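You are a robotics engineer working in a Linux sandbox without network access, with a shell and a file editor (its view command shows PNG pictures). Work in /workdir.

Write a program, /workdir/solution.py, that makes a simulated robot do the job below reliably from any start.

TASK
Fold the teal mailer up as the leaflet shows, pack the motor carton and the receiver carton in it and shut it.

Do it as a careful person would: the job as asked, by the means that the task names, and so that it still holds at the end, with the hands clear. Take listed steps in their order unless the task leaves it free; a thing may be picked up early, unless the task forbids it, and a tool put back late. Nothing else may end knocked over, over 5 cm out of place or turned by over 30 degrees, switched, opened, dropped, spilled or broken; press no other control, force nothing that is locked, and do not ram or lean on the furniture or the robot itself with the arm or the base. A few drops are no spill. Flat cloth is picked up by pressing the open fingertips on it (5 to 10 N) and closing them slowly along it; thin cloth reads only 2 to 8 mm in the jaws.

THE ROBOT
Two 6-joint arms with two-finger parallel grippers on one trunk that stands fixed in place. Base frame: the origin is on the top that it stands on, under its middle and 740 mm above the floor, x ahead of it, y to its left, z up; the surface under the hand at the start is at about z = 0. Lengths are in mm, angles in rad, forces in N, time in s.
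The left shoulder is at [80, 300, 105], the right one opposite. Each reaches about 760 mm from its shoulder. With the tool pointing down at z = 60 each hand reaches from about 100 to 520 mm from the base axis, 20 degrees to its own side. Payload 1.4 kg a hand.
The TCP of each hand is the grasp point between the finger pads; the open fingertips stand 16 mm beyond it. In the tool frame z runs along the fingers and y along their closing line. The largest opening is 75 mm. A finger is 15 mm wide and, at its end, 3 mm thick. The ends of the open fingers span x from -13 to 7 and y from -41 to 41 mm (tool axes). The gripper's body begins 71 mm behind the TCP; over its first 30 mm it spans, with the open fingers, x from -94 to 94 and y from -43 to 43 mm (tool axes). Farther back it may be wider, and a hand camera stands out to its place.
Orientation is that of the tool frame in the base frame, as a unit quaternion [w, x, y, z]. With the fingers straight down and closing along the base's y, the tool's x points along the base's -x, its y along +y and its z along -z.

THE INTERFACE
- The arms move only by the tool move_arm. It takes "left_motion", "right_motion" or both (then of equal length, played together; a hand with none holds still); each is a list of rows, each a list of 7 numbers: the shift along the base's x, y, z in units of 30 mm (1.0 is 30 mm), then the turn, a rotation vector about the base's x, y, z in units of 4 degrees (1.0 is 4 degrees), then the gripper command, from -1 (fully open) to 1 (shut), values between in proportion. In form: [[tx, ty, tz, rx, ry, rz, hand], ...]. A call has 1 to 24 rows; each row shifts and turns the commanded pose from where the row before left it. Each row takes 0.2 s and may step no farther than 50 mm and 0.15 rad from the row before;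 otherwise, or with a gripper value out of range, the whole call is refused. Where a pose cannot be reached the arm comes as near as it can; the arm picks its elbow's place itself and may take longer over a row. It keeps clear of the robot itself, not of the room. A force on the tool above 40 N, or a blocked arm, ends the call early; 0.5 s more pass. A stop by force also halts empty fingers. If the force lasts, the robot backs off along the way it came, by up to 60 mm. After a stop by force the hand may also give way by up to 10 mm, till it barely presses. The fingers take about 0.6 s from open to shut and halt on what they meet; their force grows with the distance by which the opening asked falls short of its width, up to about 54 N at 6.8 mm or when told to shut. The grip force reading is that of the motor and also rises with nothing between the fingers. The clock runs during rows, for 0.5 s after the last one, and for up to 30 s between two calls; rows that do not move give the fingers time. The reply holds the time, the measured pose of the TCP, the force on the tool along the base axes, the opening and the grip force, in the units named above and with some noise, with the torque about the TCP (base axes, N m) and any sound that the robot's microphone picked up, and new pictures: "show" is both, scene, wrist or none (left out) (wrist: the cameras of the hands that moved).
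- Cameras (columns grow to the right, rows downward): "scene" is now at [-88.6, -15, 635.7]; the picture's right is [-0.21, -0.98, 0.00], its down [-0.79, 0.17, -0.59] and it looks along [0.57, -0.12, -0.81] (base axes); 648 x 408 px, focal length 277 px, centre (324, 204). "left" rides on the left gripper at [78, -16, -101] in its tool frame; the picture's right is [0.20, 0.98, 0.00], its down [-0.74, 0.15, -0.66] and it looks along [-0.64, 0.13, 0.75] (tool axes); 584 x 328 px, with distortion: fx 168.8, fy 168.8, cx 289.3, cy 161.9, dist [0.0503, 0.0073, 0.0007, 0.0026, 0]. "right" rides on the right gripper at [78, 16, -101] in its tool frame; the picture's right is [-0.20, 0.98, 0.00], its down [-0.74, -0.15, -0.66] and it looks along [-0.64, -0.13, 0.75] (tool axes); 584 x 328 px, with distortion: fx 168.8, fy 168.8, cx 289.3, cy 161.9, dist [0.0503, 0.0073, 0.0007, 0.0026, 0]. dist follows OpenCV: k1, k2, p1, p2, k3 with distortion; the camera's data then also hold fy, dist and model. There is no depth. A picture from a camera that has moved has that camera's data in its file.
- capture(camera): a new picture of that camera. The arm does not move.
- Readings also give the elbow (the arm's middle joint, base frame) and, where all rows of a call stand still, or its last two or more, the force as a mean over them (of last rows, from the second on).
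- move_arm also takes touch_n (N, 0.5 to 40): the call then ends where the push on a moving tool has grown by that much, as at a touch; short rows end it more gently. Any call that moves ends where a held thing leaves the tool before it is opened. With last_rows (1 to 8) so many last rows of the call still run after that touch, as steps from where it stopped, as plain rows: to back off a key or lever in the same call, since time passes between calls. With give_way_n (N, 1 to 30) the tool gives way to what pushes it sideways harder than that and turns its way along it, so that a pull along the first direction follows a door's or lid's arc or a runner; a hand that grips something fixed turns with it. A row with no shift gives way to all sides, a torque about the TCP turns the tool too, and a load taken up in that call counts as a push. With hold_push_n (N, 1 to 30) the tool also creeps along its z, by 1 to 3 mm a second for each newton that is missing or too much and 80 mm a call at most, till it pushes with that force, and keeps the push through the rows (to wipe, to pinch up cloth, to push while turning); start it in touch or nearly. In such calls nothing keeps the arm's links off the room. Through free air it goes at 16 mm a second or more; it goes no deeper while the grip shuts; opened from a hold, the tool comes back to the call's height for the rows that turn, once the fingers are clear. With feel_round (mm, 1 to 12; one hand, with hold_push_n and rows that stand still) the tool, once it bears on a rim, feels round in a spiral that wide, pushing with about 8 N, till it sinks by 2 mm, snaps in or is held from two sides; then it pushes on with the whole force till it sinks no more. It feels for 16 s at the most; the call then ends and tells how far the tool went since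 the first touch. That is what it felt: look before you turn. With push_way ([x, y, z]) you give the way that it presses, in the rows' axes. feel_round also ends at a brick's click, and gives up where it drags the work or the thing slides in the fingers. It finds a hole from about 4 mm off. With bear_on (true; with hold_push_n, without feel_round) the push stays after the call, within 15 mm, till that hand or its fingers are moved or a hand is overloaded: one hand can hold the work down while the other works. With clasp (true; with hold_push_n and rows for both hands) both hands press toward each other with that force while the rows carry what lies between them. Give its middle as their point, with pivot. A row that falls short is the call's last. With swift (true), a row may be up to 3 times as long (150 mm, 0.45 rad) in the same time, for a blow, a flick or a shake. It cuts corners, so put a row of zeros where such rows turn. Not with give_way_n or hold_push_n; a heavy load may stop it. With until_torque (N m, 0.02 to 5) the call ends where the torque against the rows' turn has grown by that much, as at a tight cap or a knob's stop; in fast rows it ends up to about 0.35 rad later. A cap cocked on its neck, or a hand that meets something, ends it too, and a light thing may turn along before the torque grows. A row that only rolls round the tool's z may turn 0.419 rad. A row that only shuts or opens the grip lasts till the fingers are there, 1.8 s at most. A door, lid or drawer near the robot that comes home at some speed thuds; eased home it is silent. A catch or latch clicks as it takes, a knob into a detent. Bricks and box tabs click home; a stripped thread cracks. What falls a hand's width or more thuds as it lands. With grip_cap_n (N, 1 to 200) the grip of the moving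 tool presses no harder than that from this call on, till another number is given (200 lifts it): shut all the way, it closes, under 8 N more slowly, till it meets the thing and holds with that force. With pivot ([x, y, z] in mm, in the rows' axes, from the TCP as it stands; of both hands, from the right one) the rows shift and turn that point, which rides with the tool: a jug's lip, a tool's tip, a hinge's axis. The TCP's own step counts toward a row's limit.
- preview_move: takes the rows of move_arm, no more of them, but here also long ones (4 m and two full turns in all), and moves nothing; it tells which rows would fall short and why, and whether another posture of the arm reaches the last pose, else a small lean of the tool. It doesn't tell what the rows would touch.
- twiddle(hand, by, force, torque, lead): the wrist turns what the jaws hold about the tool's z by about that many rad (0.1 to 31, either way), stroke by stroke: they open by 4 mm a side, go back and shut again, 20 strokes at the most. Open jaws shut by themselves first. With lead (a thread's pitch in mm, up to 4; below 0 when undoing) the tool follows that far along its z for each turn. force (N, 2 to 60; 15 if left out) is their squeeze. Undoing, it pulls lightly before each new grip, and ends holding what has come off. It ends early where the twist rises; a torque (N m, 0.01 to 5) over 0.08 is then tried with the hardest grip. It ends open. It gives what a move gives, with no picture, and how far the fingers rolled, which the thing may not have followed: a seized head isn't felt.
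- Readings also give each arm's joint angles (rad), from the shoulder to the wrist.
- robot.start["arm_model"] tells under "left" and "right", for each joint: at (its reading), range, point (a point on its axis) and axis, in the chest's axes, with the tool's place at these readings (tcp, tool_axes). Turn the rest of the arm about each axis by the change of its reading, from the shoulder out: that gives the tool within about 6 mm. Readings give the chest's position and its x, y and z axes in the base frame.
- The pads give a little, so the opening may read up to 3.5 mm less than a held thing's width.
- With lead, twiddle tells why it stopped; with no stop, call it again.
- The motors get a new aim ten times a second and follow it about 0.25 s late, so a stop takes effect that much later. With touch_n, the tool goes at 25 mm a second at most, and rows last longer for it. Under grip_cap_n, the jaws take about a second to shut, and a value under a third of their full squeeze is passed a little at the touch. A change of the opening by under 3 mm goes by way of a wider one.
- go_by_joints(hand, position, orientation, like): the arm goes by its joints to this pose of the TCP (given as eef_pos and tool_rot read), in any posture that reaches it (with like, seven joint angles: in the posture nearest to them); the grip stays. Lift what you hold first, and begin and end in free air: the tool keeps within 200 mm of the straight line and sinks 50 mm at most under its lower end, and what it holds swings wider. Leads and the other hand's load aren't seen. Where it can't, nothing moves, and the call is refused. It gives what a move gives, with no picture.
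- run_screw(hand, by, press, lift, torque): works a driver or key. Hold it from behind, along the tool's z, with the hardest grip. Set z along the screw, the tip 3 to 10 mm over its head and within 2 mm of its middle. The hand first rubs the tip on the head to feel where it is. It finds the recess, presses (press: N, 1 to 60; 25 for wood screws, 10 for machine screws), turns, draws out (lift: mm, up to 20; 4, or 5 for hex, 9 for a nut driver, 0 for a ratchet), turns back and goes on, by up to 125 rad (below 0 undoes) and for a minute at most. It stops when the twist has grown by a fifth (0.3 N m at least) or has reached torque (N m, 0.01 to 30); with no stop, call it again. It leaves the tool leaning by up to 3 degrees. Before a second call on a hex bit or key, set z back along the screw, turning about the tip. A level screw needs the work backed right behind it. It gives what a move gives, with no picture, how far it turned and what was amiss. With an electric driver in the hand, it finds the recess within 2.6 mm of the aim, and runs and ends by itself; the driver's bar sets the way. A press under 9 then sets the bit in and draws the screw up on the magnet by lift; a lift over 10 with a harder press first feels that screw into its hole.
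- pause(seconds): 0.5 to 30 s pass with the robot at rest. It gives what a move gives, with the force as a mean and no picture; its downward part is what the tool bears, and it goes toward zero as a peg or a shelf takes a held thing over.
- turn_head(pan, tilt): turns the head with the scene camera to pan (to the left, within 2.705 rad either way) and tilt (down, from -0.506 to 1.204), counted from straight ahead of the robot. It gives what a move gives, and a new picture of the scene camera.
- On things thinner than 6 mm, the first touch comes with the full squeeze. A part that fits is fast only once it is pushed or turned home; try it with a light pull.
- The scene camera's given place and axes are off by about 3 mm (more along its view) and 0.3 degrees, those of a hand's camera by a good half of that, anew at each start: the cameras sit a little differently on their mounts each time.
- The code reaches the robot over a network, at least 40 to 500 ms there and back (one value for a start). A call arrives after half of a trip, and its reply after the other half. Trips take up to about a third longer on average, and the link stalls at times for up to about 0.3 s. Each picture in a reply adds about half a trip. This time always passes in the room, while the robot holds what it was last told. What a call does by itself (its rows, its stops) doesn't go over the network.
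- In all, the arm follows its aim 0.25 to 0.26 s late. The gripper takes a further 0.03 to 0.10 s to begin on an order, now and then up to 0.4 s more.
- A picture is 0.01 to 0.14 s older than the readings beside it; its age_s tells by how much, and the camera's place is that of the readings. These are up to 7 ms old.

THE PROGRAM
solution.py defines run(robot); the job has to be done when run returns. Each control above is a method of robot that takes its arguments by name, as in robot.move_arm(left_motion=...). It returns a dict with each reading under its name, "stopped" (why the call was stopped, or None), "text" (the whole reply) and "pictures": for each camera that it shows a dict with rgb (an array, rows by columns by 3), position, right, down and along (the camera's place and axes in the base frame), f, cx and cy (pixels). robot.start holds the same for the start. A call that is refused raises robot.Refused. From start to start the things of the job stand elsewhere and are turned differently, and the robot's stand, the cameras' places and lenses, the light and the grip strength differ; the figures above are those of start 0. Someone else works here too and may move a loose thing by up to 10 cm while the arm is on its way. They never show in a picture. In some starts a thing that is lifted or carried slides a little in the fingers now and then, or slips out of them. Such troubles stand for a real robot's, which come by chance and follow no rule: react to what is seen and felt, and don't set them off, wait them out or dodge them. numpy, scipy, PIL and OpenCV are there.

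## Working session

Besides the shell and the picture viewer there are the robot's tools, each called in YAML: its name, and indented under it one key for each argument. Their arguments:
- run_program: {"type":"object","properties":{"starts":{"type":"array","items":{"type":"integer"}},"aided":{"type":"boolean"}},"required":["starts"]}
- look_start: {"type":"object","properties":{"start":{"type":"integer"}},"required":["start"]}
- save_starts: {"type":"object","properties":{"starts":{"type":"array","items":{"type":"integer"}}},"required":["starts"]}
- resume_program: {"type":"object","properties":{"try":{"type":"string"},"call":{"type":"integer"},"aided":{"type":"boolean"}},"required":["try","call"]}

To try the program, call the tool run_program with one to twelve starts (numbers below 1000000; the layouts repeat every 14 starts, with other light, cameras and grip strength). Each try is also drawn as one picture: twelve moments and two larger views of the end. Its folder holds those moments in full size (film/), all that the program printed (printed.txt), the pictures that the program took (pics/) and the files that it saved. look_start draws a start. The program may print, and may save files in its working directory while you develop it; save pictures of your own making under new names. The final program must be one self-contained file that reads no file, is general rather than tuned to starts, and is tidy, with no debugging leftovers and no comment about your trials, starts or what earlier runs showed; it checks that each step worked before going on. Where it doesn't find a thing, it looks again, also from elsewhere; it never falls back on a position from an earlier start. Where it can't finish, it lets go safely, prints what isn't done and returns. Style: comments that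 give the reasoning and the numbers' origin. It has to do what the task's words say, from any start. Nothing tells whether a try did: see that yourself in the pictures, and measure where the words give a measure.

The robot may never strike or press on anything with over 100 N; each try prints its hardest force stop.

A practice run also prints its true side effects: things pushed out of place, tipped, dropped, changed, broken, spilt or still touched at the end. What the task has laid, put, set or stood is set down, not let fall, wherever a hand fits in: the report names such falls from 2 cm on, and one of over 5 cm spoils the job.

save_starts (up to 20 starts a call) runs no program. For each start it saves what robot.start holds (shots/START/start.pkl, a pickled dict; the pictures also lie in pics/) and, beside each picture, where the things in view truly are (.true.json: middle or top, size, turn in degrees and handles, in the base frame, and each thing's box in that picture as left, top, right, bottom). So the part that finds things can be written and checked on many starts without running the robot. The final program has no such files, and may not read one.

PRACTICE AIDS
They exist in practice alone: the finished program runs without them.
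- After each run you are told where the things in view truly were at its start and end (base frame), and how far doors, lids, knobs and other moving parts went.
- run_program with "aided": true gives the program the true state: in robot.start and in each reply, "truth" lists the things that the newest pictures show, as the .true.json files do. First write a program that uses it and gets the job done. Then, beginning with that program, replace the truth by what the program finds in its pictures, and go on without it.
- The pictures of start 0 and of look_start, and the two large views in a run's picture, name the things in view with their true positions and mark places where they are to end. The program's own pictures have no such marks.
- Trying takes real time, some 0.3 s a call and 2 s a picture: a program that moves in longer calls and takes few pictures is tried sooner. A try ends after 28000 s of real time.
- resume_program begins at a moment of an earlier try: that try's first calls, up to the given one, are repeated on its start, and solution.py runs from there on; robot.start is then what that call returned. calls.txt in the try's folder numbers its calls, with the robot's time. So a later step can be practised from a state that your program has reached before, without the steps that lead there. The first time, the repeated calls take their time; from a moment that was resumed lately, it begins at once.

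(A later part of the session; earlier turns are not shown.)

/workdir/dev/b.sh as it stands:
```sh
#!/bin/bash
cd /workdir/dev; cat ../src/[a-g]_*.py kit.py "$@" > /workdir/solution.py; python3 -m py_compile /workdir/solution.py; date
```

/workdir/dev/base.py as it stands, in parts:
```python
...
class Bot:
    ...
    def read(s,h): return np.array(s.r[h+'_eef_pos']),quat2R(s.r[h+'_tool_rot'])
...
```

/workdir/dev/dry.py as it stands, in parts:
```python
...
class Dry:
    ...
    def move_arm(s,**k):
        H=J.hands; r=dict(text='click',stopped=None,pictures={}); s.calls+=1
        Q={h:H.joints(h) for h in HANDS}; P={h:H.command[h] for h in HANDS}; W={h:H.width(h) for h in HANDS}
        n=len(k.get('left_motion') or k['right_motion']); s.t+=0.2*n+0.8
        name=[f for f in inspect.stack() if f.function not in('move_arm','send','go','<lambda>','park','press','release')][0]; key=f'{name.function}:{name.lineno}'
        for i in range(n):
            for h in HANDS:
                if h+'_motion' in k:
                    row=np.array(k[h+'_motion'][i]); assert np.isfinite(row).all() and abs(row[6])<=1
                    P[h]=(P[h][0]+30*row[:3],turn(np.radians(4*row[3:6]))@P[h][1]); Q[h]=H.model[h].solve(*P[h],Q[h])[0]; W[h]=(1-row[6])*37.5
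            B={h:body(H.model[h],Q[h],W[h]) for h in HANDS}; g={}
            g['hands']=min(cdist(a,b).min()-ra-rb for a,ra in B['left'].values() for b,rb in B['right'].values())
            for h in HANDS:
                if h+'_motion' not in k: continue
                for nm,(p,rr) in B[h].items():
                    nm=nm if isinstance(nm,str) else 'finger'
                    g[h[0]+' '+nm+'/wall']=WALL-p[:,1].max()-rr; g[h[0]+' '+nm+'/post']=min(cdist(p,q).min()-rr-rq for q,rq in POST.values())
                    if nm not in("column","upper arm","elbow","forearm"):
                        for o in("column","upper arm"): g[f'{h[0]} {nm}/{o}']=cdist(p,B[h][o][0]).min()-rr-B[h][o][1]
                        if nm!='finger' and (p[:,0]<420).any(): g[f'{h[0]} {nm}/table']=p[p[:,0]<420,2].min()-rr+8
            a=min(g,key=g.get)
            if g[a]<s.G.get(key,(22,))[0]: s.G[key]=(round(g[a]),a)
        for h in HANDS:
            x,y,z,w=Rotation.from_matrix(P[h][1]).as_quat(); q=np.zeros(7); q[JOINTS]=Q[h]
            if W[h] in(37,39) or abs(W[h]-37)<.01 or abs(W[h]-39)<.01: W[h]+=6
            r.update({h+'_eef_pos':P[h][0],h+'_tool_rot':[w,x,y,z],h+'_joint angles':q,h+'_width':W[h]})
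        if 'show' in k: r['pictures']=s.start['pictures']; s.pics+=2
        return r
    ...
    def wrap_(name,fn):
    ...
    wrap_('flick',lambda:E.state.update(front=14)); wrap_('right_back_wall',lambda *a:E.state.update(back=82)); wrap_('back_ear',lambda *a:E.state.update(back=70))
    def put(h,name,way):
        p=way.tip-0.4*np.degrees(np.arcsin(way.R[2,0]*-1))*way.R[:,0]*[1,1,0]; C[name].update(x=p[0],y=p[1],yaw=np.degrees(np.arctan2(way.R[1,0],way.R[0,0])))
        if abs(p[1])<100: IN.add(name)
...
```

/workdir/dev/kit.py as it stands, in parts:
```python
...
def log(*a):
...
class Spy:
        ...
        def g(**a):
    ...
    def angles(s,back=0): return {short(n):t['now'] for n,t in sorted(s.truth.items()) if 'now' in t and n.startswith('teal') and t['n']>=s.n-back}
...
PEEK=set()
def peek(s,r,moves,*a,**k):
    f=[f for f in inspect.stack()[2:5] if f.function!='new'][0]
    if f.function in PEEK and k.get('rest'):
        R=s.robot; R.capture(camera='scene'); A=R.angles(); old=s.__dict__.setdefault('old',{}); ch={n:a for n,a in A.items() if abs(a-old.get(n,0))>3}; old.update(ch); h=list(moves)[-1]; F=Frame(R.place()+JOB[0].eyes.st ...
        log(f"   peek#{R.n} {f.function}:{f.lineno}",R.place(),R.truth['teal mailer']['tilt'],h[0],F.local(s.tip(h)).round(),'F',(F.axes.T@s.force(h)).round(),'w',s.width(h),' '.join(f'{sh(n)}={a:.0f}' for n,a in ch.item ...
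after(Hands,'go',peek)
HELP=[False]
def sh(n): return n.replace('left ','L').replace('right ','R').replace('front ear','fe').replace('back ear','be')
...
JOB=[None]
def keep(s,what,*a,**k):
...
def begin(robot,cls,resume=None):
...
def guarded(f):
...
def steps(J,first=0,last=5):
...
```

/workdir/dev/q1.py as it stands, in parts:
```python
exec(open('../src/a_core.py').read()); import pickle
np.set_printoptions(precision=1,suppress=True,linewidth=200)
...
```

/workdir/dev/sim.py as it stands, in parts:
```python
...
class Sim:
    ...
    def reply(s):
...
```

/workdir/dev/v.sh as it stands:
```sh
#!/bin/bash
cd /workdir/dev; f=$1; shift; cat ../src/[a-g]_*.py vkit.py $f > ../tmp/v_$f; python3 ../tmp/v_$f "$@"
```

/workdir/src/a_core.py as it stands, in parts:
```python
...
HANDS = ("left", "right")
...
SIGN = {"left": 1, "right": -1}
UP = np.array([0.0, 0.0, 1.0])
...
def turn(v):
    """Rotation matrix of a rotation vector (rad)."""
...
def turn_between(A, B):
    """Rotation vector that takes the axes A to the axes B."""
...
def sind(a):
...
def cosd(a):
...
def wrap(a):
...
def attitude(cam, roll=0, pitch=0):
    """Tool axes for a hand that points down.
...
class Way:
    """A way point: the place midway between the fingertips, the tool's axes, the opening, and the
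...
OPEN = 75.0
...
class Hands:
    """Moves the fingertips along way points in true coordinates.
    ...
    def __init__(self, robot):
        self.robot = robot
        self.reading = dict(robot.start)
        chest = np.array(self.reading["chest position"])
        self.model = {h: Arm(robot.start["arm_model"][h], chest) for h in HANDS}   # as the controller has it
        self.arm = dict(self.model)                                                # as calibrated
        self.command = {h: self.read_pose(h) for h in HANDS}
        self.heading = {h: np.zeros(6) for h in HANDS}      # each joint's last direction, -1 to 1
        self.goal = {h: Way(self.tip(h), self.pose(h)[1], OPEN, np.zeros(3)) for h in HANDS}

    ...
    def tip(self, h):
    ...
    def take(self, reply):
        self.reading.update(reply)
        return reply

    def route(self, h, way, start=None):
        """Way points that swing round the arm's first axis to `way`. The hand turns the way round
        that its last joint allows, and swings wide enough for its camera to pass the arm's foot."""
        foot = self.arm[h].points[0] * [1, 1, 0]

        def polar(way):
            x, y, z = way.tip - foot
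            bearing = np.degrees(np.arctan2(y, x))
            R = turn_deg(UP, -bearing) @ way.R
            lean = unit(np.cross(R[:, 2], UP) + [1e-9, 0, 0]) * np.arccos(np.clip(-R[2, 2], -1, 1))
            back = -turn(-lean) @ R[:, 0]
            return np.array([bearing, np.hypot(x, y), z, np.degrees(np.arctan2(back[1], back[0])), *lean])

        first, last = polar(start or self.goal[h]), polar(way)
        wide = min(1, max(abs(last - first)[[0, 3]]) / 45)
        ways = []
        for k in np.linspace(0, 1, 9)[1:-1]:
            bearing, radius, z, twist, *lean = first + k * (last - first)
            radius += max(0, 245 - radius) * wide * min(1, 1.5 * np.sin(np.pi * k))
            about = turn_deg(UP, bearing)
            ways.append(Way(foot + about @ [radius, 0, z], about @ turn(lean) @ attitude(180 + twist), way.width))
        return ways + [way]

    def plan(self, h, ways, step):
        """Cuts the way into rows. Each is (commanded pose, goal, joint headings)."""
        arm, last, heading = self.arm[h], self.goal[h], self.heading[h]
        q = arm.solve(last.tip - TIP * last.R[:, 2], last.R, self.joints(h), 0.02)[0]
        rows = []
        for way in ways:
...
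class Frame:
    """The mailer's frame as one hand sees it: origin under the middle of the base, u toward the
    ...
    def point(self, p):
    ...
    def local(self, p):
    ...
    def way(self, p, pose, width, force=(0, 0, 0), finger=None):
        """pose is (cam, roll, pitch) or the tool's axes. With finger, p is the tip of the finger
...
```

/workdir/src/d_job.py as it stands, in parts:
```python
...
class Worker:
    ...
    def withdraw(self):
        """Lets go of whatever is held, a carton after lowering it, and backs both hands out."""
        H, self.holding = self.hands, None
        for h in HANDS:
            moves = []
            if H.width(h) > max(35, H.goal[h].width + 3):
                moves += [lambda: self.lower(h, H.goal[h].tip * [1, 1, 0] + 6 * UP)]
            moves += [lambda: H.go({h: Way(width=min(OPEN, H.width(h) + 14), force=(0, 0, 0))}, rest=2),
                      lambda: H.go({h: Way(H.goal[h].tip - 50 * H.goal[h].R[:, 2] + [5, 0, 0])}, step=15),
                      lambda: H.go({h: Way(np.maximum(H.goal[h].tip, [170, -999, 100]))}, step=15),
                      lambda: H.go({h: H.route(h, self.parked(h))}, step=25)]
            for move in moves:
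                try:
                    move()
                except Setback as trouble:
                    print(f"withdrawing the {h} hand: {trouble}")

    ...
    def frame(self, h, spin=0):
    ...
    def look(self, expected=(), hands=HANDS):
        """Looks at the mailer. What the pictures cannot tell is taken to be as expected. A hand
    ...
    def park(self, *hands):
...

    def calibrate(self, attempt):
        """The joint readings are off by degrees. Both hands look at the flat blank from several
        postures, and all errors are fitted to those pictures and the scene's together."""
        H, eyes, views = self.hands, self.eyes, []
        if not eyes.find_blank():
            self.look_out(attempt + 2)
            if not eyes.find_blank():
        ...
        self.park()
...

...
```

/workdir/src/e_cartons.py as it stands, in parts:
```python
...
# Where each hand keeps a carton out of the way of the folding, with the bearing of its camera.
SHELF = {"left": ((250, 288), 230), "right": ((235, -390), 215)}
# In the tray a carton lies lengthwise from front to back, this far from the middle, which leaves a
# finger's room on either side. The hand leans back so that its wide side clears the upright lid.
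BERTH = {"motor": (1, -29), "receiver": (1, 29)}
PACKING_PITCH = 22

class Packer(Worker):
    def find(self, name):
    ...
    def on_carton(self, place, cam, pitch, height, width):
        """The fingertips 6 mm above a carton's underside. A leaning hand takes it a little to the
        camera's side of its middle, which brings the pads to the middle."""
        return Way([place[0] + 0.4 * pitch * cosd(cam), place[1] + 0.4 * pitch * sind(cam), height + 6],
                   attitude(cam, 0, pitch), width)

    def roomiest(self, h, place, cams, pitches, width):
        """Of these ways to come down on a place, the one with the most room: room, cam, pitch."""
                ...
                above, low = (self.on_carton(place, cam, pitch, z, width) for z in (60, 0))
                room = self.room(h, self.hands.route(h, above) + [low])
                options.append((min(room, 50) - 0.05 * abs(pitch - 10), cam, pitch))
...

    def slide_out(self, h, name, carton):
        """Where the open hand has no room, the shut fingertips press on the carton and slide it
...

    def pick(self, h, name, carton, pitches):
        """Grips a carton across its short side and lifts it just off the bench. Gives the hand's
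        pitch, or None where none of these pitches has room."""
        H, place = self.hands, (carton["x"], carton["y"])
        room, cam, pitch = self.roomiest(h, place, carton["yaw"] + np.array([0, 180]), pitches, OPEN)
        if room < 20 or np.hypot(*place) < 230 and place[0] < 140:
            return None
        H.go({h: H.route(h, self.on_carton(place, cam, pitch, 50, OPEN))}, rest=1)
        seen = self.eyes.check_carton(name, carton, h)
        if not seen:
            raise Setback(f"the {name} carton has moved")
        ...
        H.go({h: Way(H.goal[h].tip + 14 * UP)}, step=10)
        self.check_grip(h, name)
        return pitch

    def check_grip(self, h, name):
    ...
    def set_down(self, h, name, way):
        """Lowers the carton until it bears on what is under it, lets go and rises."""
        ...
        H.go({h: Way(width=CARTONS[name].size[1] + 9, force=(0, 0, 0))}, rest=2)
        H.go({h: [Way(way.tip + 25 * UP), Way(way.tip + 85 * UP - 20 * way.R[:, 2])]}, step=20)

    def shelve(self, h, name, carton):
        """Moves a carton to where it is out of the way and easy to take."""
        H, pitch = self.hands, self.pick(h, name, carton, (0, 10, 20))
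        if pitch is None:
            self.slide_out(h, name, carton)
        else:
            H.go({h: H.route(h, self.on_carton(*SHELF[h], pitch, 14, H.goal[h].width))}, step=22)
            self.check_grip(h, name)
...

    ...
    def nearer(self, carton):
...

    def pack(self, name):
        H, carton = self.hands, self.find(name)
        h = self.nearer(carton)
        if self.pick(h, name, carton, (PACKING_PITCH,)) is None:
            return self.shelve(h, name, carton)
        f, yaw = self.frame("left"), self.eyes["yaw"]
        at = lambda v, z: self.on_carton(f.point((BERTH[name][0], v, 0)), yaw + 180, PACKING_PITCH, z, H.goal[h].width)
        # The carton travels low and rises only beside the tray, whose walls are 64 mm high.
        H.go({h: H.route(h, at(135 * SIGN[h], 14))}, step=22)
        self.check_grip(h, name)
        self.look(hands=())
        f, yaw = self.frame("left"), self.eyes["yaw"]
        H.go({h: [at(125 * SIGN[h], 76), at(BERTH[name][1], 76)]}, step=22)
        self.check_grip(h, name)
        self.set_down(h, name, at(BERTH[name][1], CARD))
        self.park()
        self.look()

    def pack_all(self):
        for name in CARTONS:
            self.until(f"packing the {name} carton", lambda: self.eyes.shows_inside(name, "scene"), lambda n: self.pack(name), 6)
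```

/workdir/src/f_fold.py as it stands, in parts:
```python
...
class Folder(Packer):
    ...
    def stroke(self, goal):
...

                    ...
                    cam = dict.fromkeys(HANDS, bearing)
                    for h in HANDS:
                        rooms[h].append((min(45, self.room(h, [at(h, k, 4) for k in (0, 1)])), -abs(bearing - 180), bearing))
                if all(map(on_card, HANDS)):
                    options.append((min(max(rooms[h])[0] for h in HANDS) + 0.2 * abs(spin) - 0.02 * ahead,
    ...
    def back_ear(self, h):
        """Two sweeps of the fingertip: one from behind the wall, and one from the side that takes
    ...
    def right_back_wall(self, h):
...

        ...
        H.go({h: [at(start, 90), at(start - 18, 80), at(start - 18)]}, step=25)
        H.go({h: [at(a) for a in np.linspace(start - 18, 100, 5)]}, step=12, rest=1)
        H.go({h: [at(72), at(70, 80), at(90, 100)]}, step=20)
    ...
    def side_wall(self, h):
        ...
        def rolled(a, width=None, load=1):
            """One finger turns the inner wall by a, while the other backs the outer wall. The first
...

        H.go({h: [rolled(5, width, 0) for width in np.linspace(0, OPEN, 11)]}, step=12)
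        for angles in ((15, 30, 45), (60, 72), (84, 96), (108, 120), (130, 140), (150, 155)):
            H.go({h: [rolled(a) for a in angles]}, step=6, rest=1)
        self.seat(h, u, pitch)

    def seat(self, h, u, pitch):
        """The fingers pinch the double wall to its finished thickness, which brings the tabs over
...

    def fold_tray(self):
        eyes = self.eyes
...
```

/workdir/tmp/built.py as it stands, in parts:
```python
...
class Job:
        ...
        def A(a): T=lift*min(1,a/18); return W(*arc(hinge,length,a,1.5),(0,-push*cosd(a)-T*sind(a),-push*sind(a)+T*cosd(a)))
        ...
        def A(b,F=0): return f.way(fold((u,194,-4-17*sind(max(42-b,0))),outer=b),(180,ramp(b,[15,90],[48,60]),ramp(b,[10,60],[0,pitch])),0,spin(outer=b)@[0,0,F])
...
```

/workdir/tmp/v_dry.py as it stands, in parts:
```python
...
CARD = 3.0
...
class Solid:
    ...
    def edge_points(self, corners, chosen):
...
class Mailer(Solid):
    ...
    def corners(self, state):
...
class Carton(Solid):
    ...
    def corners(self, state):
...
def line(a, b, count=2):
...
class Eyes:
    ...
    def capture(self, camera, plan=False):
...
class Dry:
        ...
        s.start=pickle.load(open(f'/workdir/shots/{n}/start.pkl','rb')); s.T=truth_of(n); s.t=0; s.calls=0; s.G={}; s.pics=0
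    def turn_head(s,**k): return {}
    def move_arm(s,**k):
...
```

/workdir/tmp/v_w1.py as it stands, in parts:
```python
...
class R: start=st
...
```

View /workdir/runs/067_start1/film.png

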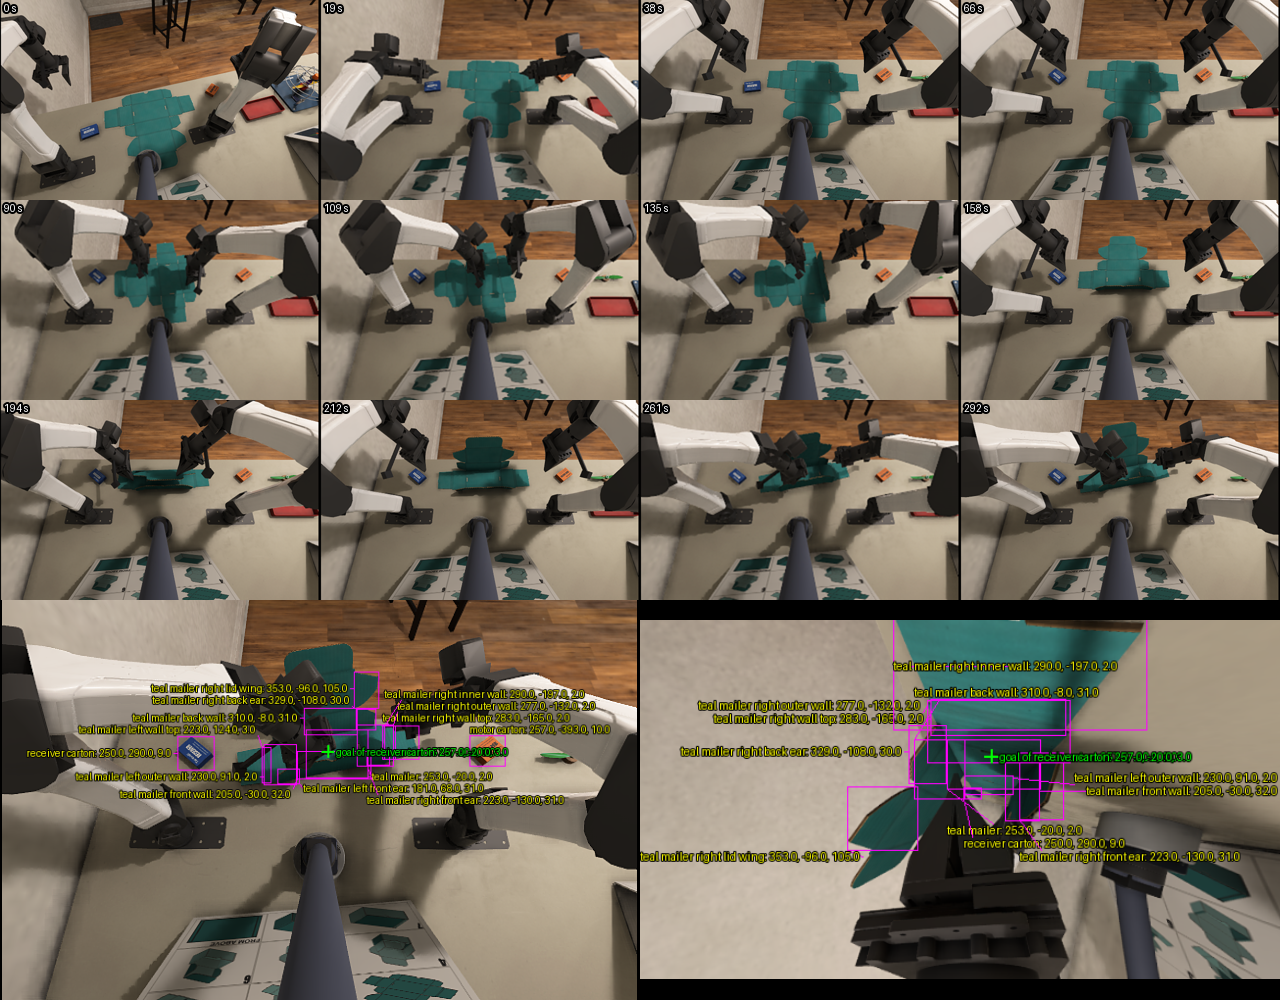

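```bash
cd /workdir; python3 - <<'EOF'
def sub(p,*pairs):
    s=open(p).read()
    for a,b in pairs:
        assert a in s,(p,a[:60]); s=s.replace(a,b)
    open(p,'w').write(s)
sub('src/a_core.py',
('''    def route(self, h, way, start=None):
        """Way points that swing round the arm's first axis to `way`. The hand turns the way round
        that its last joint allows, and swings wide enough for its camera to pass the arm's foot."""''',
'''    def arc_to(self, h, way, wide):
        """Way points that swing round the arm's first axis to `way`, at least so wide in the
        middle. The hand turns the way round that its last joint allows."""'''),
('''        first, last = polar(start or self.goal[h]), polar(way)
        wide = min(1, max(abs(last - first)[[0, 3]]) / 45)
        ways = []
''','''        first, last, ways = polar(self.goal[h]), polar(way), []
'''),
('radius += max(0, 245 - radius) * wide * min(1, 1.5 * np.sin(np.pi * k))','radius += max(0, wide - radius) * min(1, 1.5 * np.sin(np.pi * k))'),
('''        return ways + [way]
''','''        return ways + [way]

    def line_to(self, h, way):
        last = self.goal[h]
        return [Way(last.tip + k * (way.tip - last.tip), turn(k * turn_between(last.R, way.R)) @ last.R, way.width)
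                for k in np.linspace(0, 1, 9)[1:]]
'''),
('''        self.heading = {h: np.zeros(6)''','''        self.clicks = 0
        self.heading = {h: np.zeros(6)'''),
('''        self.reading.update(reply)
''','''        self.reading.update(reply)
        self.clicks += len(re.findall(r"heard:.*click", reply["text"]))
'''))
sub('src/d_job.py',
('''    def calibrate(self, attempt):''','''    def route(self, h, way):
        """The straight way to a pose or else the narrowest swing on which the hand's camera passes
        the arm's foot. A wide swing goes beyond the bench's edge."""
        H, tried = self.hands, []
        enough = min(20, self.room(h, [H.goal[h]]))
        for ways in [H.line_to(h, way)] + [H.arc_to(h, way, wide) for wide in (0, 205, 225, 245)]:
            tried.append((self.room(h, ways), len(tried), ways))
            if tried[-1][0] >= enough:
                break
        return max(tried)[2]

    def calibrate(self, attempt):'''),
('H.route(','self.route('),
('''                      lambda: H.go({h: Way(np.maximum(H.goal[h].tip, [170, -999, 100]))}, step=15),
''','''                      lambda: H.go({h: Way(np.maximum(H.goal[h].tip, [190, -999, 90]))}, step=15),
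                      lambda: H.go({h: Way(H.goal[h].tip + [0, SIGN[h] * max(0, 170 - SIGN[h] * H.goal[h].tip[1]), 0])}, step=20),
'''))
sub('src/e_cartons.py',
('H.route(','self.route('),('self.hands.route(','self.route('),
('"right": ((235, -390), 215)}','"right": ((240, -385), 95)}'),
('''BERTH = {"motor": (1, -29), "receiver": (1, 29)}
PACKING_PITCH = 22''','''BERTH = {"motor": -29, "receiver": 29}
PACKING_PITCH = 32'''),
('''        """The fingertips 6 mm above a carton's underside. A leaning hand takes it a little to the
        camera's side of its middle, which brings the pads to the middle."""
        return Way([place[0] + 0.4 * pitch * cosd(cam), place[1] + 0.4 * pitch * sind(cam), height + 6],
                   attitude(cam, 0, pitch), width)''','''        """The fingertips 6 mm above the middle of a carton's underside."""
        return Way([place[0], place[1], height + 6], attitude(cam, 0, pitch), width)'''),
('''                room = self.room(h, self.route(h, above) + [low])
''','''                room = self.room(h, self.hands.arc_to(h, above, 245) + [low])
'''),
('''    def pick(self, h, name, carton, pitches):
        """Grips a carton across its short side and lifts it just off the bench. Gives the hand's
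        pitch, or None where none of these pitches has room."""
        H, place = self.hands, (carton["x"], carton["y"])
        room, cam, pitch = self.roomiest(h, place, carton["yaw"] + np.array([0, 180]), pitches, OPEN)
        if room < 20 or np.hypot(*place) < 230 and place[0] < 140:
            return None
''','''    def pick(self, h, name, carton, cam, pitch):
        """Grips a carton across its short side and lifts it just off the bench."""
        H, place = self.hands, (carton["x"], carton["y"])
'''),
('''        self.check_grip(h, name)
        return pitch
''','''        self.check_grip(h, name)
'''),
('''        H, pitch = self.hands, self.pick(h, name, carton, (0, 10, 20))
        if pitch is None:
            self.slide_out(h, name, carton)
        else:
''','''        H, place = self.hands, (carton["x"], carton["y"])
        room, cam, pitch = self.roomiest(h, place, carton["yaw"] + np.array([0, 180]), (0, 10, 20), OPEN)
        if room < 20 or np.hypot(*place) < 230 and place[0] < 140:
            self.slide_out(h, name, carton)
        else:
            self.pick(h, name, carton, cam, pitch)
'''),
('''        H.go({h: [Way(way.tip + 25 * UP), Way(way.tip + 85 * UP - 20 * way.R[:, 2])]}, step=20)''',
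'''        H.go({h: [Way(way.tip + 25 * UP), Way(way.tip + 65 * UP - 30 * way.R[:, 2])]}, step=20)'''))
s=open('src/e_cartons.py').read()
a=s.index('    def pack(self, name):'); b=s.index('    def pack_all(')
s=s[:a]+'''    def pack(self, name):
        H, carton = self.hands, self.find(name)
        h = self.nearer(carton)
        (shelf, cam), side = SHELF[h], SIGN[h]
        askew = wrap(2 * (carton["yaw"] - cam)) / 2
        if abs(askew) > 20 or np.hypot(carton["x"] - shelf[0], carton["y"] - shelf[1]) > 45:
            return self.shelve(h, name, carton)
        self.pick(h, name, carton, cam + askew, PACKING_PITCH)
        at = lambda u, v, z: self.on_carton(self.frame("left").point((u, v, 0)), self.eyes["yaw"] + 180, PACKING_PITCH, z, H.goal[h].width)
        # The carton travels low and rises only beside the tray, whose walls are 64 mm high.
        H.go({h: H.line_to(h, at(-10, 135 * side, 14))}, step=22, rest=1)
        self.check_grip(h, name)
        self.look(hands=())
        H.go({h: [at(-10, 122 * side, 72), at(-10, 60 * side, 72), at(-4, BERTH[name], 72)]}, step=22, rest=1)
        self.check_grip(h, name)
        self.set_down(h, name, at(-1, BERTH[name], CARD))
        H.go({h: at(-20, 150 * side, 90)})
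        self.park()
        self.look()

'''+s[b:]
open('src/e_cartons.py','w').write(s)
sub('src/f_fold.py',('np.linspace(start - 18, 100, 5)','np.linspace(start - 18, 94, 5)'))
s=open('src/f_fold.py').read()
a=s.index('    def seat(self'); b=s.index('    def fold_tray(')
s=s[:a]+'''    def seat(self, h, u, pitch, clicks):
        """The fingers pinch the double wall to its finished thickness, which brings the tabs over
        their slots, and slide down it, which pulls the tabs in. Tabs that stay in their slots
        without a click are pressed home from above."""
        H, f = self.hands, self.frame(h)
        at = lambda z, width, force=0: f.way((u, 80, z), (180, 3, pitch), width, (0, 0, -force))
        for width, force in ((9.1, 8), (8.7, 13)):
            if H.clicks == clicks:
                H.go({h: at(21, width)}, step=3, rest=2)
                H.go({h: [at(19, width, 6), at(8, width, force)]}, step=2.5, rest=2)
                H.go({h: Way(force=(0, 0, 0))}, rest=1)
            if H.clicks == clicks:
                H.go({h: [Way(width=15), at(24, 15)]}, step=8)
        v = f.local(H.tip(h))[1]
        H.go({h: [Way(width=30), Way(width=30), f.way((u - 15, v + 3, 80), (180, 6, pitch), 30)]}, step=20, rest=1)
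        shut = {f"{h} {name}": 90 for name in ("outer", "top", "inner", "front ear", "back ear")}
        for spot in (0, -20, 15):
            if H.clicks == clicks:
                self.look(shut, ())
                if self.eyes[f"{h} outer"] < 80:
                    break
                top = lambda z, force=0: self.frame(h).way((spot, 79, z), (180, 10, pitch), 0, (0, 0, -force))
                H.go({h: [top(80), top(80), top(66)]}, step=10)
                H.go({h: [top(62, 8), top(62, 18)]}, step=3, rest=3)
                H.go({h: [top(64), top(80)]}, step=10)
        self.park(h)
        if H.clicks > clicks:
            self.eyes.locked |= set(shut)
        self.look(shut)

'''+s[b:]
s=s.replace('''        H.go({h: [rolled(5, width, 0)''','''        clicks = H.clicks
        H.go({h: [rolled(5, width, 0)''').replace('self.seat(h, u, pitch)','self.seat(h, u, pitch, clicks)')
open('src/f_fold.py','w').write(s)
sub('dev/kit.py',('''HELP=[False]''','''FINE=set()
def fine(old):
    def go(s,moves,step=35,rest=0,**k):
        f=inspect.stack()[1]
        if f.function in FINE and len(moves)==1:
            (h,w),=moves.items(); w=w if isinstance(w,list) else [w]; R=s.robot
            for i in range(0,len(w),2):
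                old(s,{h:w[i:i+2]},step,0,**k); R.capture(camera='scene'); A=R.angles(); o=s.__dict__.setdefault('old',{}); ch={n:a for n,a in A.items() if abs(a-o.get(n,0))>2}; o.update(ch); F=Frame(R.place()+JOB[0].eyes.state['d0'],h)
                log(f"   fine#{R.n} {f.function}:{f.lineno}",R.place(),h[0],F.local(s.tip(h)).round(),'goal',F.local(s.goal[h].tip).round(),'w',s.width(h),' '.join(f'{sh(n)}={a:.0f}' for n,a in ch.items()))
        else: old(s,moves,step,rest,**k)
    return go
Hands.go=fine(Hands.go)
HELP=[False]'''),("if f.function!='new'][0]\n    if f.function in PEEK","if f.function not in('new','go')][0]\n    if f.function in PEEK"))
sub('dev/dry.py',("r=dict(text='click'","r=dict(text='heard: click' if any(f.function=='seat' for f in inspect.stack()) else ''"),
("p=way.tip-0.4*np.degrees(np.arcsin(way.R[2,0]*-1))*way.R[:,0]*[1,1,0]","p=way.tip"),
("            for h in HANDS:\n                if h+'_motion' not in k: continue\n","""            if name.function in('pack','pick','set_down','lower','shelve') and J.eyes['back']>70:
                M=J.eyes.mailer; c=M.corners(J.eyes.state); pts=np.vstack([M.edge_points(c,np.arange(len(M.face)))]+[c[f[0]]*a+c[f[len(f)//2]]*b+c[f[1]]*(1-a-b) for f in M.faces for a in np.linspace(0,1,8) for b in np.linspace(0,1-a,8)]); pts=pts[pts[:,2]>10]
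                for h in HANDS:
                    for nm,(p,rr) in B[h].items():
                        p=np.vstack([line(p[i-1],p[i],6) for i in range(len(p))]); g[f'{h[0]} {nm}/mailer']=cdist(p,pts).min()-rr
            for h in HANDS:
                if h+'_motion' not in k: continue
"""),
("    def put(h,name,way):","    wrap_('back_wall',lambda *a:E.state.update(back=85)); wrap_('seat',lambda *a:E.state.update(back=90))\n    def put(h,name,way):"))
EOF
grep -n "H.route\|hands.route" src/*.py; for i in 8 1; do dev/v.sh dry.py $i $i 2>&1| tail -1 | cut -c1-900 & done; wait
```

```text
KeyError: 'text'
KeyError: 'text'
```

```bash
cd /workdir; sed -i "s/def turn_head(s,\*\*k): return {}/def turn_head(s,**k): return dict(text='')/" dev/dry.py; for i in 8 1; do dev/v.sh dry.py $i $i 2>&1| tail -1 | cut -c1-900 & sleep 1; done; wait; grep -n "def pack(self" tmp/v_dry.py
```

```text
 8 t 640 calls 247 pics 100 {'calibrate:967': (21, 'l elbow/wall'), 'slide_out:1023': (17, 'l camera/upper arm'), 'slide_out:1024': (18, 'l rail/table'), 'slide_out:1025': (20, 'l rail/table'), 'shelve:1065': (19, 'r camera/upper arm'), 'pick:1030': (18, 'l elbow/wall'), 'pack:1092': (4, "l ('finger', -1)/mailer"), 'pack:1095': (12, "r ('finger', -1)/mailer"), 'lower:896': (1, "r ('finger', -1)/mailer"), 'lower:897': (-5, "r ('finger', -1)/mailer"), 'set_down:1051': (1, "r ('finger', -1)/mailer"), 'set_down:1052': (6, "l ('finger', 1)/mailer"), 'pack:1099': (-20, 'l elbow/wall'), 'pick:1035': (18, 'l elbow/wall'), 'pick:1039': (19, 'l elbow/wall'), 'pack:1098': (11, 'l elbow/wall')}
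 1 t 626 calls 243 pics 100 {'calibrate:967': (21, 'l elbow/wall'), 'pick:1030': (18, 'l elbow/wall'), 'shelve:1065': (21, 'r camera/upper arm'), 'pack:1092': (4, "l ('finger', -1)/mailer"), 'pack:1095': (12, "r ('finger', -1)/mailer"), 'lower:896': (1, "r ('finger', -1)/mailer"), 'lower:897': (-5, "r ('finger', -1)/mailer"), 'set_down:1051': (1, "r ('finger', -1)/mailer"), 'set_down:1052': (6, "l ('finger', 1)/mailer"), 'pack:1099': (-20, 'l elbow/wall'), 'pick:1035': (18, 'l elbow/wall'), 'pick:1039': (19, 'l elbow/wall'), 'pack:1098': (11, 'l elbow/wall')}
1082:    def pack(self, name):
```

```bash
cd /workdir; cat > dev/sub.py <<'EOF'
def sub(p,*pairs):
    s=open(p).read()
    for a,b in pairs:
        assert a in s,(p,a[:70]); s=s.replace(a,b)
    open(p,'w').write(s)
def between(p,a,b,new):
    s=open(p).read(); i=s.index(a); j=s.index(b,i+1) if b else len(s); open(p,'w').write(s[:i]+new+s[j:])
EOF
PYTHONPATH=dev python3 - <<'EOF'
from sub import *
sub('src/e_cartons.py',
('''at = lambda u, v, z: self.on_carton(self.frame("left").point((u, v, 0)), self.eyes["yaw"] + 180, PACKING_PITCH, z, H.goal[h].width)
''','''
        def at(u, v, z, pitch=PACKING_PITCH):
            return self.on_carton(self.frame("left").point((u, v, 0)), self.eyes["yaw"] + 180, pitch, z, H.goal[h].width)

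'''),
('at(-10, 135 * side, 14)','at(-18, 138 * side, 14)'),('at(-10, 122 * side, 72)','at(-14, 120 * side, 72)'),('at(-1, BERTH','at(-2, BERTH'),
('at(-20, 150 * side, 90)','at(-42, 100 * side, 90, 12)'))
s=open('src/e_cartons.py').read().replace('PACKING_PITCH)\n        \n','PACKING_PITCH)\n\n'); open('src/e_cartons.py','w').write(s)
EOF
dev/v.sh dry.py 1 1 2>&1| tail -1 | cut -c1-900; sed -n '1082,1105p' tmp/v_dry.py | grep -n "H.go\|park"
```

```text
 1 t 625 calls 243 pics 100 {'calibrate:967': (21, 'l elbow/wall'), 'pick:1030': (18, 'l elbow/wall'), 'shelve:1065': (21, 'r camera/upper arm'), 'pack:1095': (5, 'l elbow/wall'), 'pack:1098': (12, "r ('finger', -1)/mailer"), 'lower:896': (0, "r ('finger', -1)/mailer"), 'lower:897': (-5, "l ('finger', 1)/mailer"), 'set_down:1051': (1, "l ('finger', 1)/mailer"), 'set_down:1052': (7, "l ('finger', 1)/mailer"), 'pack:1101': (14, 'r rail/mailer'), 'pick:1035': (18, 'l elbow/wall'), 'pick:1039': (19, 'l elbow/wall'), 'pack:1102': (16, 'l rail/mailer')}
11:            return self.on_carton(self.frame("left").point((u, v, 0)), self.eyes["yaw"] + 180, pitch, z, H.goal[h].width)
14:        H.go({h: H.line_to(h, at(-18, 138 * side, 14))}, step=22, rest=1)
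17:        H.go({h: [at(-14, 120 * side, 72), at(-10, 60 * side, 72), at(-4, BERTH[name], 72)]}, step=22, rest=1)
20:        H.go({h: at(-42, 100 * side, 90, 12)})
21:        self.park()
```

```bash
cd /workdir; PYTHONPATH=dev python3 - <<'EOF'
from sub import *
sub('src/e_cartons.py',
('''            return self.on_carton(self.frame("left").point((u, v, 0)), self.eyes["yaw"] + 180, pitch, z, H.goal[h].width)
''','''            twist = side * np.interp(abs(v), [100, 135], [0, 18])       # keeps the wide side off the lid's wing
            return self.on_carton(self.frame("left").point((u, v, 0)), self.eyes["yaw"] + 180 + twist, pitch, z, H.goal[h].width)
'''),('at(-14, 120 * side, 72)','at(-14, 128 * side, 72)'),('at(-42, 100 * side, 90, 12)','at(-45, 100 * side, 90, 15)'))
EOF
dev/v.sh dry.py 1 1 2>&1| tail -1 | cut -c1-900
cat > dev/n5.py <<'EOF'
def run(robot):
    J=begin(robot,Folder); HELP[0]=True
    if J.eyes.locked:
        PEEK.update(('tuck_flap','wing','shut','pack','lower')); steps(J,3)
    else:
        FINE.add('back_ear'); guarded(lambda:(J.back_ear('right'),keep(J,'ear')))
EOF
dev/b.sh n5.py
```

```text
 1 t 625 calls 243 pics 100 {'calibrate:967': (21, 'l elbow/wall'), 'pick:1030': (18, 'l elbow/wall'), 'shelve:1065': (21, 'r camera/upper arm'), 'pack:1096': (11, 'l elbow/wall'), 'pack:1099': (11, "l ('finger', 1)/mailer"), 'lower:896': (0, "r ('finger', -1)/mailer"), 'lower:897': (-5, "l ('finger', 1)/mailer"), 'set_down:1051': (0, "l ('finger', 1)/mailer"), 'set_down:1052': (7, "l ('finger', 1)/mailer"), 'pick:1035': (18, 'l elbow/wall'), 'pick:1039': (19, 'l elbow/wall'), 'pack:1103': (12, 'l elbow/wall')}
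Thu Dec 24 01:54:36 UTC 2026
```

resume_program:
  try: "067_start8"
  call: 242
  aided: true

```text
start 8: the program ran to its end; ended at 738 s after 170 calls; force stops 0; side effects: none; picture: runs/068_start8/film.png
truly, at the start (base frame, mm): teal mailer middle [206.0, -107.0, 2.0], turned 95.0 degrees; motor carton middle [228.0, -418.0, 10.0], turned 145.0 degrees; teal mailer inside top [202.0, -108.0, 3.0], turned 95.0 degrees; receiver carton middle [1.0, 131.0, 9.0], turned 98.0 degrees; new propeller middle [192.0, -635.0, 17.0], turned 90.0 degrees; propeller block middle [192.0, -635.0, 9.0], turned 90.0 degrees; scrap tray middle [52.0, -620.0, 11.0], turned 90.0 degrees; wire guard middle [87.0, -850.0, 93.0], turned 90.0 degrees; cracked propeller middle [87.0, -850.0, 67.0], turned 90.0 degrees; teal mailer right inner wall middle [190.0, 73.0, 2.0], turned to -0.0 degrees (shut 90.0, open 0.0); teal mailer right front ear middle [275.0, 0.0, 2.0], turned to -0.0 degrees (shut 90.0, open 0.0); teal mailer right wall top middle [193.0, 40.0, 2.0], turned to -0.0 degrees (shut 90.0, open 0.0); teal mailer left inner wall middle [222.0, -287.0, 2.0], turned to -0.0 degrees (shut 90.0, open 0.0); teal mailer right outer wall middle [196.0, 6.0, 2.0], turned to -0.0 degrees (shut 90.0, open 0.0); teal mailer left wall top middle [219.0, -255.0, 2.0], turned to -0.0 degrees (shut 90.0, open 0.0); teal mailer left outer wall middle [216.0, -221.0, 2.0], turned to -0.0 degrees (shut 90.0, open 0.0)
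truly, at the end (base frame, mm): teal mailer right wall top middle [231.0, -102.0, 63.0], turned to 83.5 degrees (shut 90.0, open 0.0); teal mailer left wall top middle [259.0, 56.0, 63.0], turned to 82.4 degrees (shut 90.0, open 0.0); teal mailer right outer wall middle [230.0, -105.0, 32.0], turned to 89.6 degrees (shut 90.0, open 0.0); teal mailer left outer wall middle [260.0, 59.0, 32.0], turned to 89.6 degrees (shut 90.0, open 0.0); teal mailer right inner wall middle [232.0, -98.0, 34.0], turned to 95.8 degrees (shut 90.0, open 0.0); teal mailer left inner wall middle [259.0, 52.0, 34.0], turned to 96.8 degrees (shut 90.0, open 0.0); teal mailer front wall middle [196.0, -14.0, 32.0], turned to 88.6 degrees (shut 90.0, open 0.0); teal mailer lid middle [246.0, -23.0, 60.0], turned to 91.9 degrees (shut 90.0, open 0.0); teal mailer tuck flap middle [200.0, -15.0, 31.0], turned to 87.6 degrees (shut 90.0, open 0.0); new propeller middle [192.0, -635.0, 17.0], turned 90.0 degrees; propeller block middle [192.0, -635.0, 9.0], turned 90.0 degrees; scrap tray middle [52.0, -620.0, 11.0], turned 90.0 degrees
truly, parts that move: teal mailer right inner wall turns from 90 (shut) to 0 (open) degrees: -0 at the start, -0 to 108.6 on the way, 95.8 at the end; teal mailer right front ear turns from 90 (shut) to 0 (open) degrees: -0 at the start, -21.6 to 163.1 on the way, 89.4 at the end; teal mailer right wall top turns from 90 (shut) to 0 (open) degrees: -0 at the start, -0 to 99.3 on the way, 83.5 at the end; teal mailer left inner wall turns from 90 (shut) to 0 (open) degrees: -0 at the start, -0 to 109.6 on the way, 96.8 at the end; teal mailer right outer wall turns from 90 (shut) to 0 (open) degrees: -0 at the start, -0.2 to 90.4 on the way, 89.6 at the end; teal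 mailer left wall top turns from 90 (shut) to 0 (open) degrees: -0 at the start, -0 to 99.1 on the way, 82.4 at the end; teal mailer left outer wall turns from 90 (shut) to 0 (open) degrees: -0 at the start, -0.1 to 90.4 on the way, 89.6 at the end; teal mailer left back ear turns from 90 (shut) to 0 (open) degrees: 0 at the start, -40.5 to 171.8 on the way, 89.4 at the end
packing the receiver carton: the receiver carton is not in the grip
DONE
```

resume_program:
  try: "067_start1"
  call: 102
  aided: true

```text
start 1: the program ran to its end; ended at 255 s after 45 calls; force stops 0; side effects: spares box front is still touched; picture: runs/069_start1/film.png
truly, at the start (base frame, mm): teal mailer middle [231.0, -61.0, 2.0], turned 87.0 degrees; motor carton middle [257.0, -393.0, 10.0], turned 126.0 degrees; teal mailer inside top [227.0, -60.0, 3.0], turned 87.0 degrees; receiver carton middle [197.0, 214.0, 9.0], turned -83.0 degrees; new propeller middle [242.0, -585.0, 17.0], turned 90.0 degrees; propeller block middle [242.0, -585.0, 9.0], turned 90.0 degrees; scrap tray middle [102.0, -570.0, 11.0], turned 90.0 degrees; teal mailer right inner wall middle [239.0, 120.0, 2.0], turned to -0.0 degrees (shut 90.0, open 0.0); teal mailer right wall top middle [238.0, 87.0, 2.0], turned to -0.0 degrees (shut 90.0, open 0.0); teal mailer right front ear middle [313.0, 37.0, 2.0], turned to -0.0 degrees (shut 90.0, open 0.0); teal mailer left inner wall middle [223.0, -241.0, 2.0], turned to -0.0 degrees (shut 90.0, open 0.0); wire guard middle [137.0, -800.0, 93.0], turned 90.0 degrees; cracked propeller middle [137.0, -800.0, 67.0], turned 90.0 degrees; teal mailer right outer wall middle [236.0, 53.0, 2.0], turned to -0.0 degrees (shut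 90.0, open 0.0); teal mailer left wall top middle [224.0, -208.0, 2.0], turned to -0.0 degrees (shut 90.0, open 0.0); teal mailer left outer wall middle [226.0, -175.0, 2.0], turned to -0.0 degrees (shut 90.0, open 0.0)
truly, at the end (base frame, mm): teal mailer middle [255.0, -22.0, 2.0], turned -78.0 degrees; motor carton middle [257.0, -393.0, 10.0], turned 126.0 degrees; teal mailer inside top [259.0, -21.0, 3.0], turned -78.0 degrees; receiver carton middle [250.0, 290.0, 9.0], turned 50.0 degrees; teal mailer left front ear middle [183.0, 66.0, 31.0], turned to -8.6 degrees (shut 90.0, open 0.0); teal mailer right wall top middle [285.0, -167.0, 2.0], turned to 0.1 degrees (shut 90.0, open 0.0); teal mailer right outer wall middle [278.0, -134.0, 2.0], turned to 0.0 degrees (shut 90.0, open 0.0); teal mailer right inner wall middle [292.0, -199.0, 2.0], turned to 0.1 degrees (shut 90.0, open 0.0); teal mailer front wall middle [207.0, -32.0, 32.0], turned to 89.9 degrees (shut 90.0, open 0.0); teal mailer right front ear middle [224.0, -132.0, 31.0], turned to -8.6 degrees (shut 90.0, open 0.0); teal mailer right back ear middle [308.0, -93.0, 36.0], turned to 89.6 degrees (shut 90.0, open 0.0); teal mailer left outer wall middle [231.0, 90.0, 2.0], turned to 0.2 degrees (shut 90.0, open 0.0); teal mailer right lid wing middle [353.0, -98.0, 105.0], turned to 0.2 degrees (shut 90.0, open 0.0); teal mailer left wall top middle [224.0, 123.0, 2.0], turned to 1.2 degrees (shut 90.0, open 0.0); teal mailer back wall middle [312.0, -10.0, 31.0], turned to 72.9 degrees (shut 90.0, open 0.0); teal mailer left inner wall middle [218.0, 155.0, 3.0], turned to -0.0 degrees (shut 90.0, open 0.0)
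truly, parts that move: teal mailer right inner wall turns from 90 (shut) to 0 (open) degrees: -0 at the start, -0 to 0.1 on the way, 0.1 at the end; teal mailer right wall top turns from 90 (shut) to 0 (open) degrees: -0 at the start, -0 to 0.2 on the way, 0.1 at the end; teal mailer right front ear turns from 90 (shut) to 0 (open) degrees: -0 at the start, -22.5 to 0.5 on the way, -8.6 at the end; teal mailer left inner wall turns from 90 (shut) to 0 (open) degrees: -0 at the start, -0 to -0 on the way, -0 at the end; teal mailer right outer wall turns from 90 (shut) to 0 (open) degrees: -0 at the start, -0 to 1.1 on the way, 0 at the end; teal mailer left wall top turns from 90 (shut) to 0 (open) degrees: -0 at the start, -0 to 1.4 on the way, 1.2 at the end; teal mailer left outer wall turns from 90 (shut) to 0 (open) degrees: -0 at the start, -0.1 to 0.9 on the way, 0.2 at the end; teal mailer left back ear turns from 90 (shut) to 0 (open) degrees: 0 at the start, -42.1 to 0.3 on the way, -21.2 at the end
```

```bash
cd /workdir; tail -n +2 runs/068_start8/log.txt | cut -c1-170; tail -n +2 runs/069_start1/log.txt | cut -c1-150
```

```text
== #242 t463 real 0 packing the motor carton
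#244 t0 CARTON motor ([228.0, -418.0, 10.0], 145.0, 0) scene [-4.6  5.6 -1.7]
#246 t467 CARTON motor ([228.0, -418.0, 10.0], 145.0, 0) right [-4.3  0.7 -0.7]
#257 t485 CARTON motor ([241.0, -388.0, 10.0], 95.0, 0) scene [-2.4  5.7  0.7]
#260 t492 CARTON motor ([241.0, -388.0, 10.0], 95.0, 0) right [-2.5  0.8 -0.1]
#265 t500 pack [248. -18.  13.] err [-0.2 -1.1 -0.2] tilt 0 back=87(-1) front=90(+1) Louter=90(+0) Ltop=81(+9) Rinner=97(-7) Rwing=0(+3) Router=90(+0) Rtop=82(+8)
#279 t516 pack [245. -28.  17.] err [ 0.8 -0.6 -0.4] tilt 0 Lbe=89(+1) Linner=98(-8) Rbe=89(+1) Rfe=89(+1)
== #280 t516 real 93 packing the receiver carton
#282 t516 CARTON receiver ([247.0, 287.0, 9.0], -130.0, 0) scene [ 1.2  3.6 -0.9]
#284 t522 CARTON receiver ([247.0, 287.0, 9.0], -130.0, 0) left [ 2.1  4.1 -0.2]
PRINT packing the receiver carton: the receiver carton is not in the grip
  ELBOW 353
  ELBOW 357
  ELBOW 357
  ELBOW 355
  UNREACH right [ 219.4 -269.2  144.7] 4.0 [-0.14, -0.26, 1.92, 1.52, 1.18, -0.55]
  UNREACH right [ 220.9 -273.9  156.3] 15.5 [-0.15, -0.31, 1.89, 1.52, 1.2, -0.53]
  UNREACH right [ 220.9 -273.9  156.3] 15.5 [-0.15, -0.31, 1.89, 1.52, 1.2, -0.53]
  UNREACH right [ 220.2 -271.6  150.5] 9.8 [-0.14, -0.28, 1.91, 1.52, 1.19, -0.54]
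#300 t542 look_round [245. -28.  17.] err [ 0.9 -0.5 -0.3] tilt 0 
#302 t542 CARTON receiver ([227.0, 218.0, 9.0], -130.0, 0) scene [ 0.1  3.3 -1.3]
#304 t548 CARTON receiver ([227.0, 218.0, 9.0], -130.0, 0) left [-0.8  4.3 -0.2]
#315 t564 CARTON receiver ([246.0, 287.0, 9.0], -129.0, 0) scene [ 0.8  3.4 -1.5]
#317 t568 CARTON receiver ([246.0, 287.0, 9.0], -129.0, 0) left [ 1.4  3.8 -1. ]
  ELBOW 353
#322 t577 pack [245. -28.  17.] err [ 0.7 -1.6 -0.2] tilt 0 
#336 t594 pack [240. -21.  15.] err [ 0.5 -0.6 -0.7] tilt 0 
== #337 t594 real 210 moving the tray
#342 t602 hold_front [237. -14.   0.] err [ 0.6 -2.2  0.2] tilt 7 back=87(+3) front=89(-5)
  ELBOW 351
#347 t608 let_go [236. -14.   0.] err [ 0.8 -0.   0. ] tilt 0 front=89(-1)
== #347 t608 real 239 folding the tuck flap
#362 t644 tuck_flap [237. -14.   1.] err [ 0.2 -0.2 -0.7] tilt 0 tuck=58(+1)
== #362 t644 real 323 folding the left wing
#367 t652 hold_front [244. -37.   9.] err [-0.4  0.4 -0.6] tilt 6 front=89(-4)
  ELBOW 352
  ELBOW 352
#374 t669 wing [245. -39.   9.] err [-0.   0.4 -1. ] tilt 0 back=88(-2) front=82(+0) Lfe=89(+1)
== #374 t669 real 390 folding the right wing
#379 t676 let_go [245. -40.   9.] err [-0.6 -0.5 -0.5] tilt 0 Lwing=86(-0)
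#384 t683 hold_front [240. -23. -10.] err [-0.4 -1.8 -0.2] tilt 0 lid=-1(+4)
#391 t700 wing [240. -22.  -9.] err [ 0.5 -0.6 -1. ] tilt 1 tuck=53(+4)
#396 t707 let_go [241. -21. -10.] err [-0.5 -0.1 -0.4] tilt 0 Rwing=88(-1)
== #396 t707 real 490 shutting the lid
#412 t738 shut [245. -23. -10.] err [ 0.5 -0.4 -1. ] tilt 0 front=89(+2) Lwing=89(-4) lid=92(-1) tuck=88(+2)
END real 539
  ELBOW 352
#107 t220 hold_front [255. -22.  12.] err [-1.  -1.4 -0.2] tilt 0 back=85(-1) front=90(+2) Lbe=-21(-2) Lfe=-9(+1) Rfe=-9(+0)
   fine#109 back_ear:1337 [255. -22.  12.] r [ 95. 137.  35.] goal [ 94. 136.  37.] w 0.0 back=85 front=90 Lbe=-21 Lfe=-9 Rbe=-21
   fine#111 back_ear:1337 [255. -22.  12.] r [ 94. 111.  18.] goal [ 94. 111.  22.] w 0.0 
   fine#113 back_ear:1338 [255. -22.  12.] r [ 50. 114.  21.] goal [ 55. 115.  23.] w 0.0 Rbe=15 Rfe=-9
   fine#115 back_ear:1338 [255. -22.  12.] r [ 35. 111.  23.] goal [ 36. 113.  24.] w 0.0 Rbe=34
   fine#117 back_ear:1338 [255. -22.  12.] r [ 23. 101.  25.] goal [ 22. 102.  26.] w 0.0 Rbe=60
   fine#119 back_ear:1338 [255. -22.  12.] r [19. 82. 27.] goal [16. 83. 28.] w 0.0 back=91 Rbe=92
   fine#121 back_ear:1338 [255. -22.  12.] r [ 29. 107.  25.] goal [ 27. 107.  26.] w 0.0 back=87 Rbe=54
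   fine#123 back_ear:1338 [255. -22.  12.] r [ 33. 171.  56.] goal [ 32. 171.  55.] w 0.0 Rbe=49
   fine#125 back_ear:1341 [255. -22.  12.] r [ 28. 141.  32.] goal [ 26. 142.  33.] w 0.0 
   fine#127 back_ear:1342 [255. -22.  12.] r [ 35. 111.  27.] goal [ 32. 111.  25.] w 0.0 
   fine#129 back_ear:1342 [255. -22.  12.] r [19. 96. 28.] goal [ 21. 101.  26.] w 0.0 Rbe=74
   fine#131 back_ear:1342 [255. -22.  12.] r [16. 85. 30.] goal [16. 88. 27.] w 0.0 Rbe=91
   fine#133 back_ear:1342 [255. -22.  12.] r [23. 71. 33.] goal [19. 73. 29.] w 0.0 back=82 Rbe=114
   fine#135 back_ear:1342 [255. -22.  12.] r [34. 59. 33.] goal [27. 60. 30.] w 0.0 back=78 Rbe=138
   fine#137 back_ear:1342 [255. -22.  12.] r [46. 52. 31.] goal [39. 51. 28.] w 0.0 back=72 Rbe=162
   fine#139 back_ear:1342 [255. -22.  12.] r [48. 51. 24.] goal [45. 48. 26.] w 0.0 Rbe=172
   fine#141 back_ear:1343 [255. -22.  12.] r [23. 61. 25.] goal [23. 60. 26.] w 0.0 Rbe=126
   fine#143 back_ear:1343 [255. -22.  12.] r [16. 80. 27.] goal [15. 81. 27.] w 0.0 Rbe=99
   fine#145 back_ear:1343 [255. -22.  12.] r [  7. 137.  41.] goal [  7. 137.  42.] w 0.0 Rbe=90
#147 t254 back_ear [255. -22.  12.] err [-0.6 -1.2 -0.2] tilt 0 back=73(-2) Rbe=90(+3)
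== #147 t254 real 153 ear
END real 153
```

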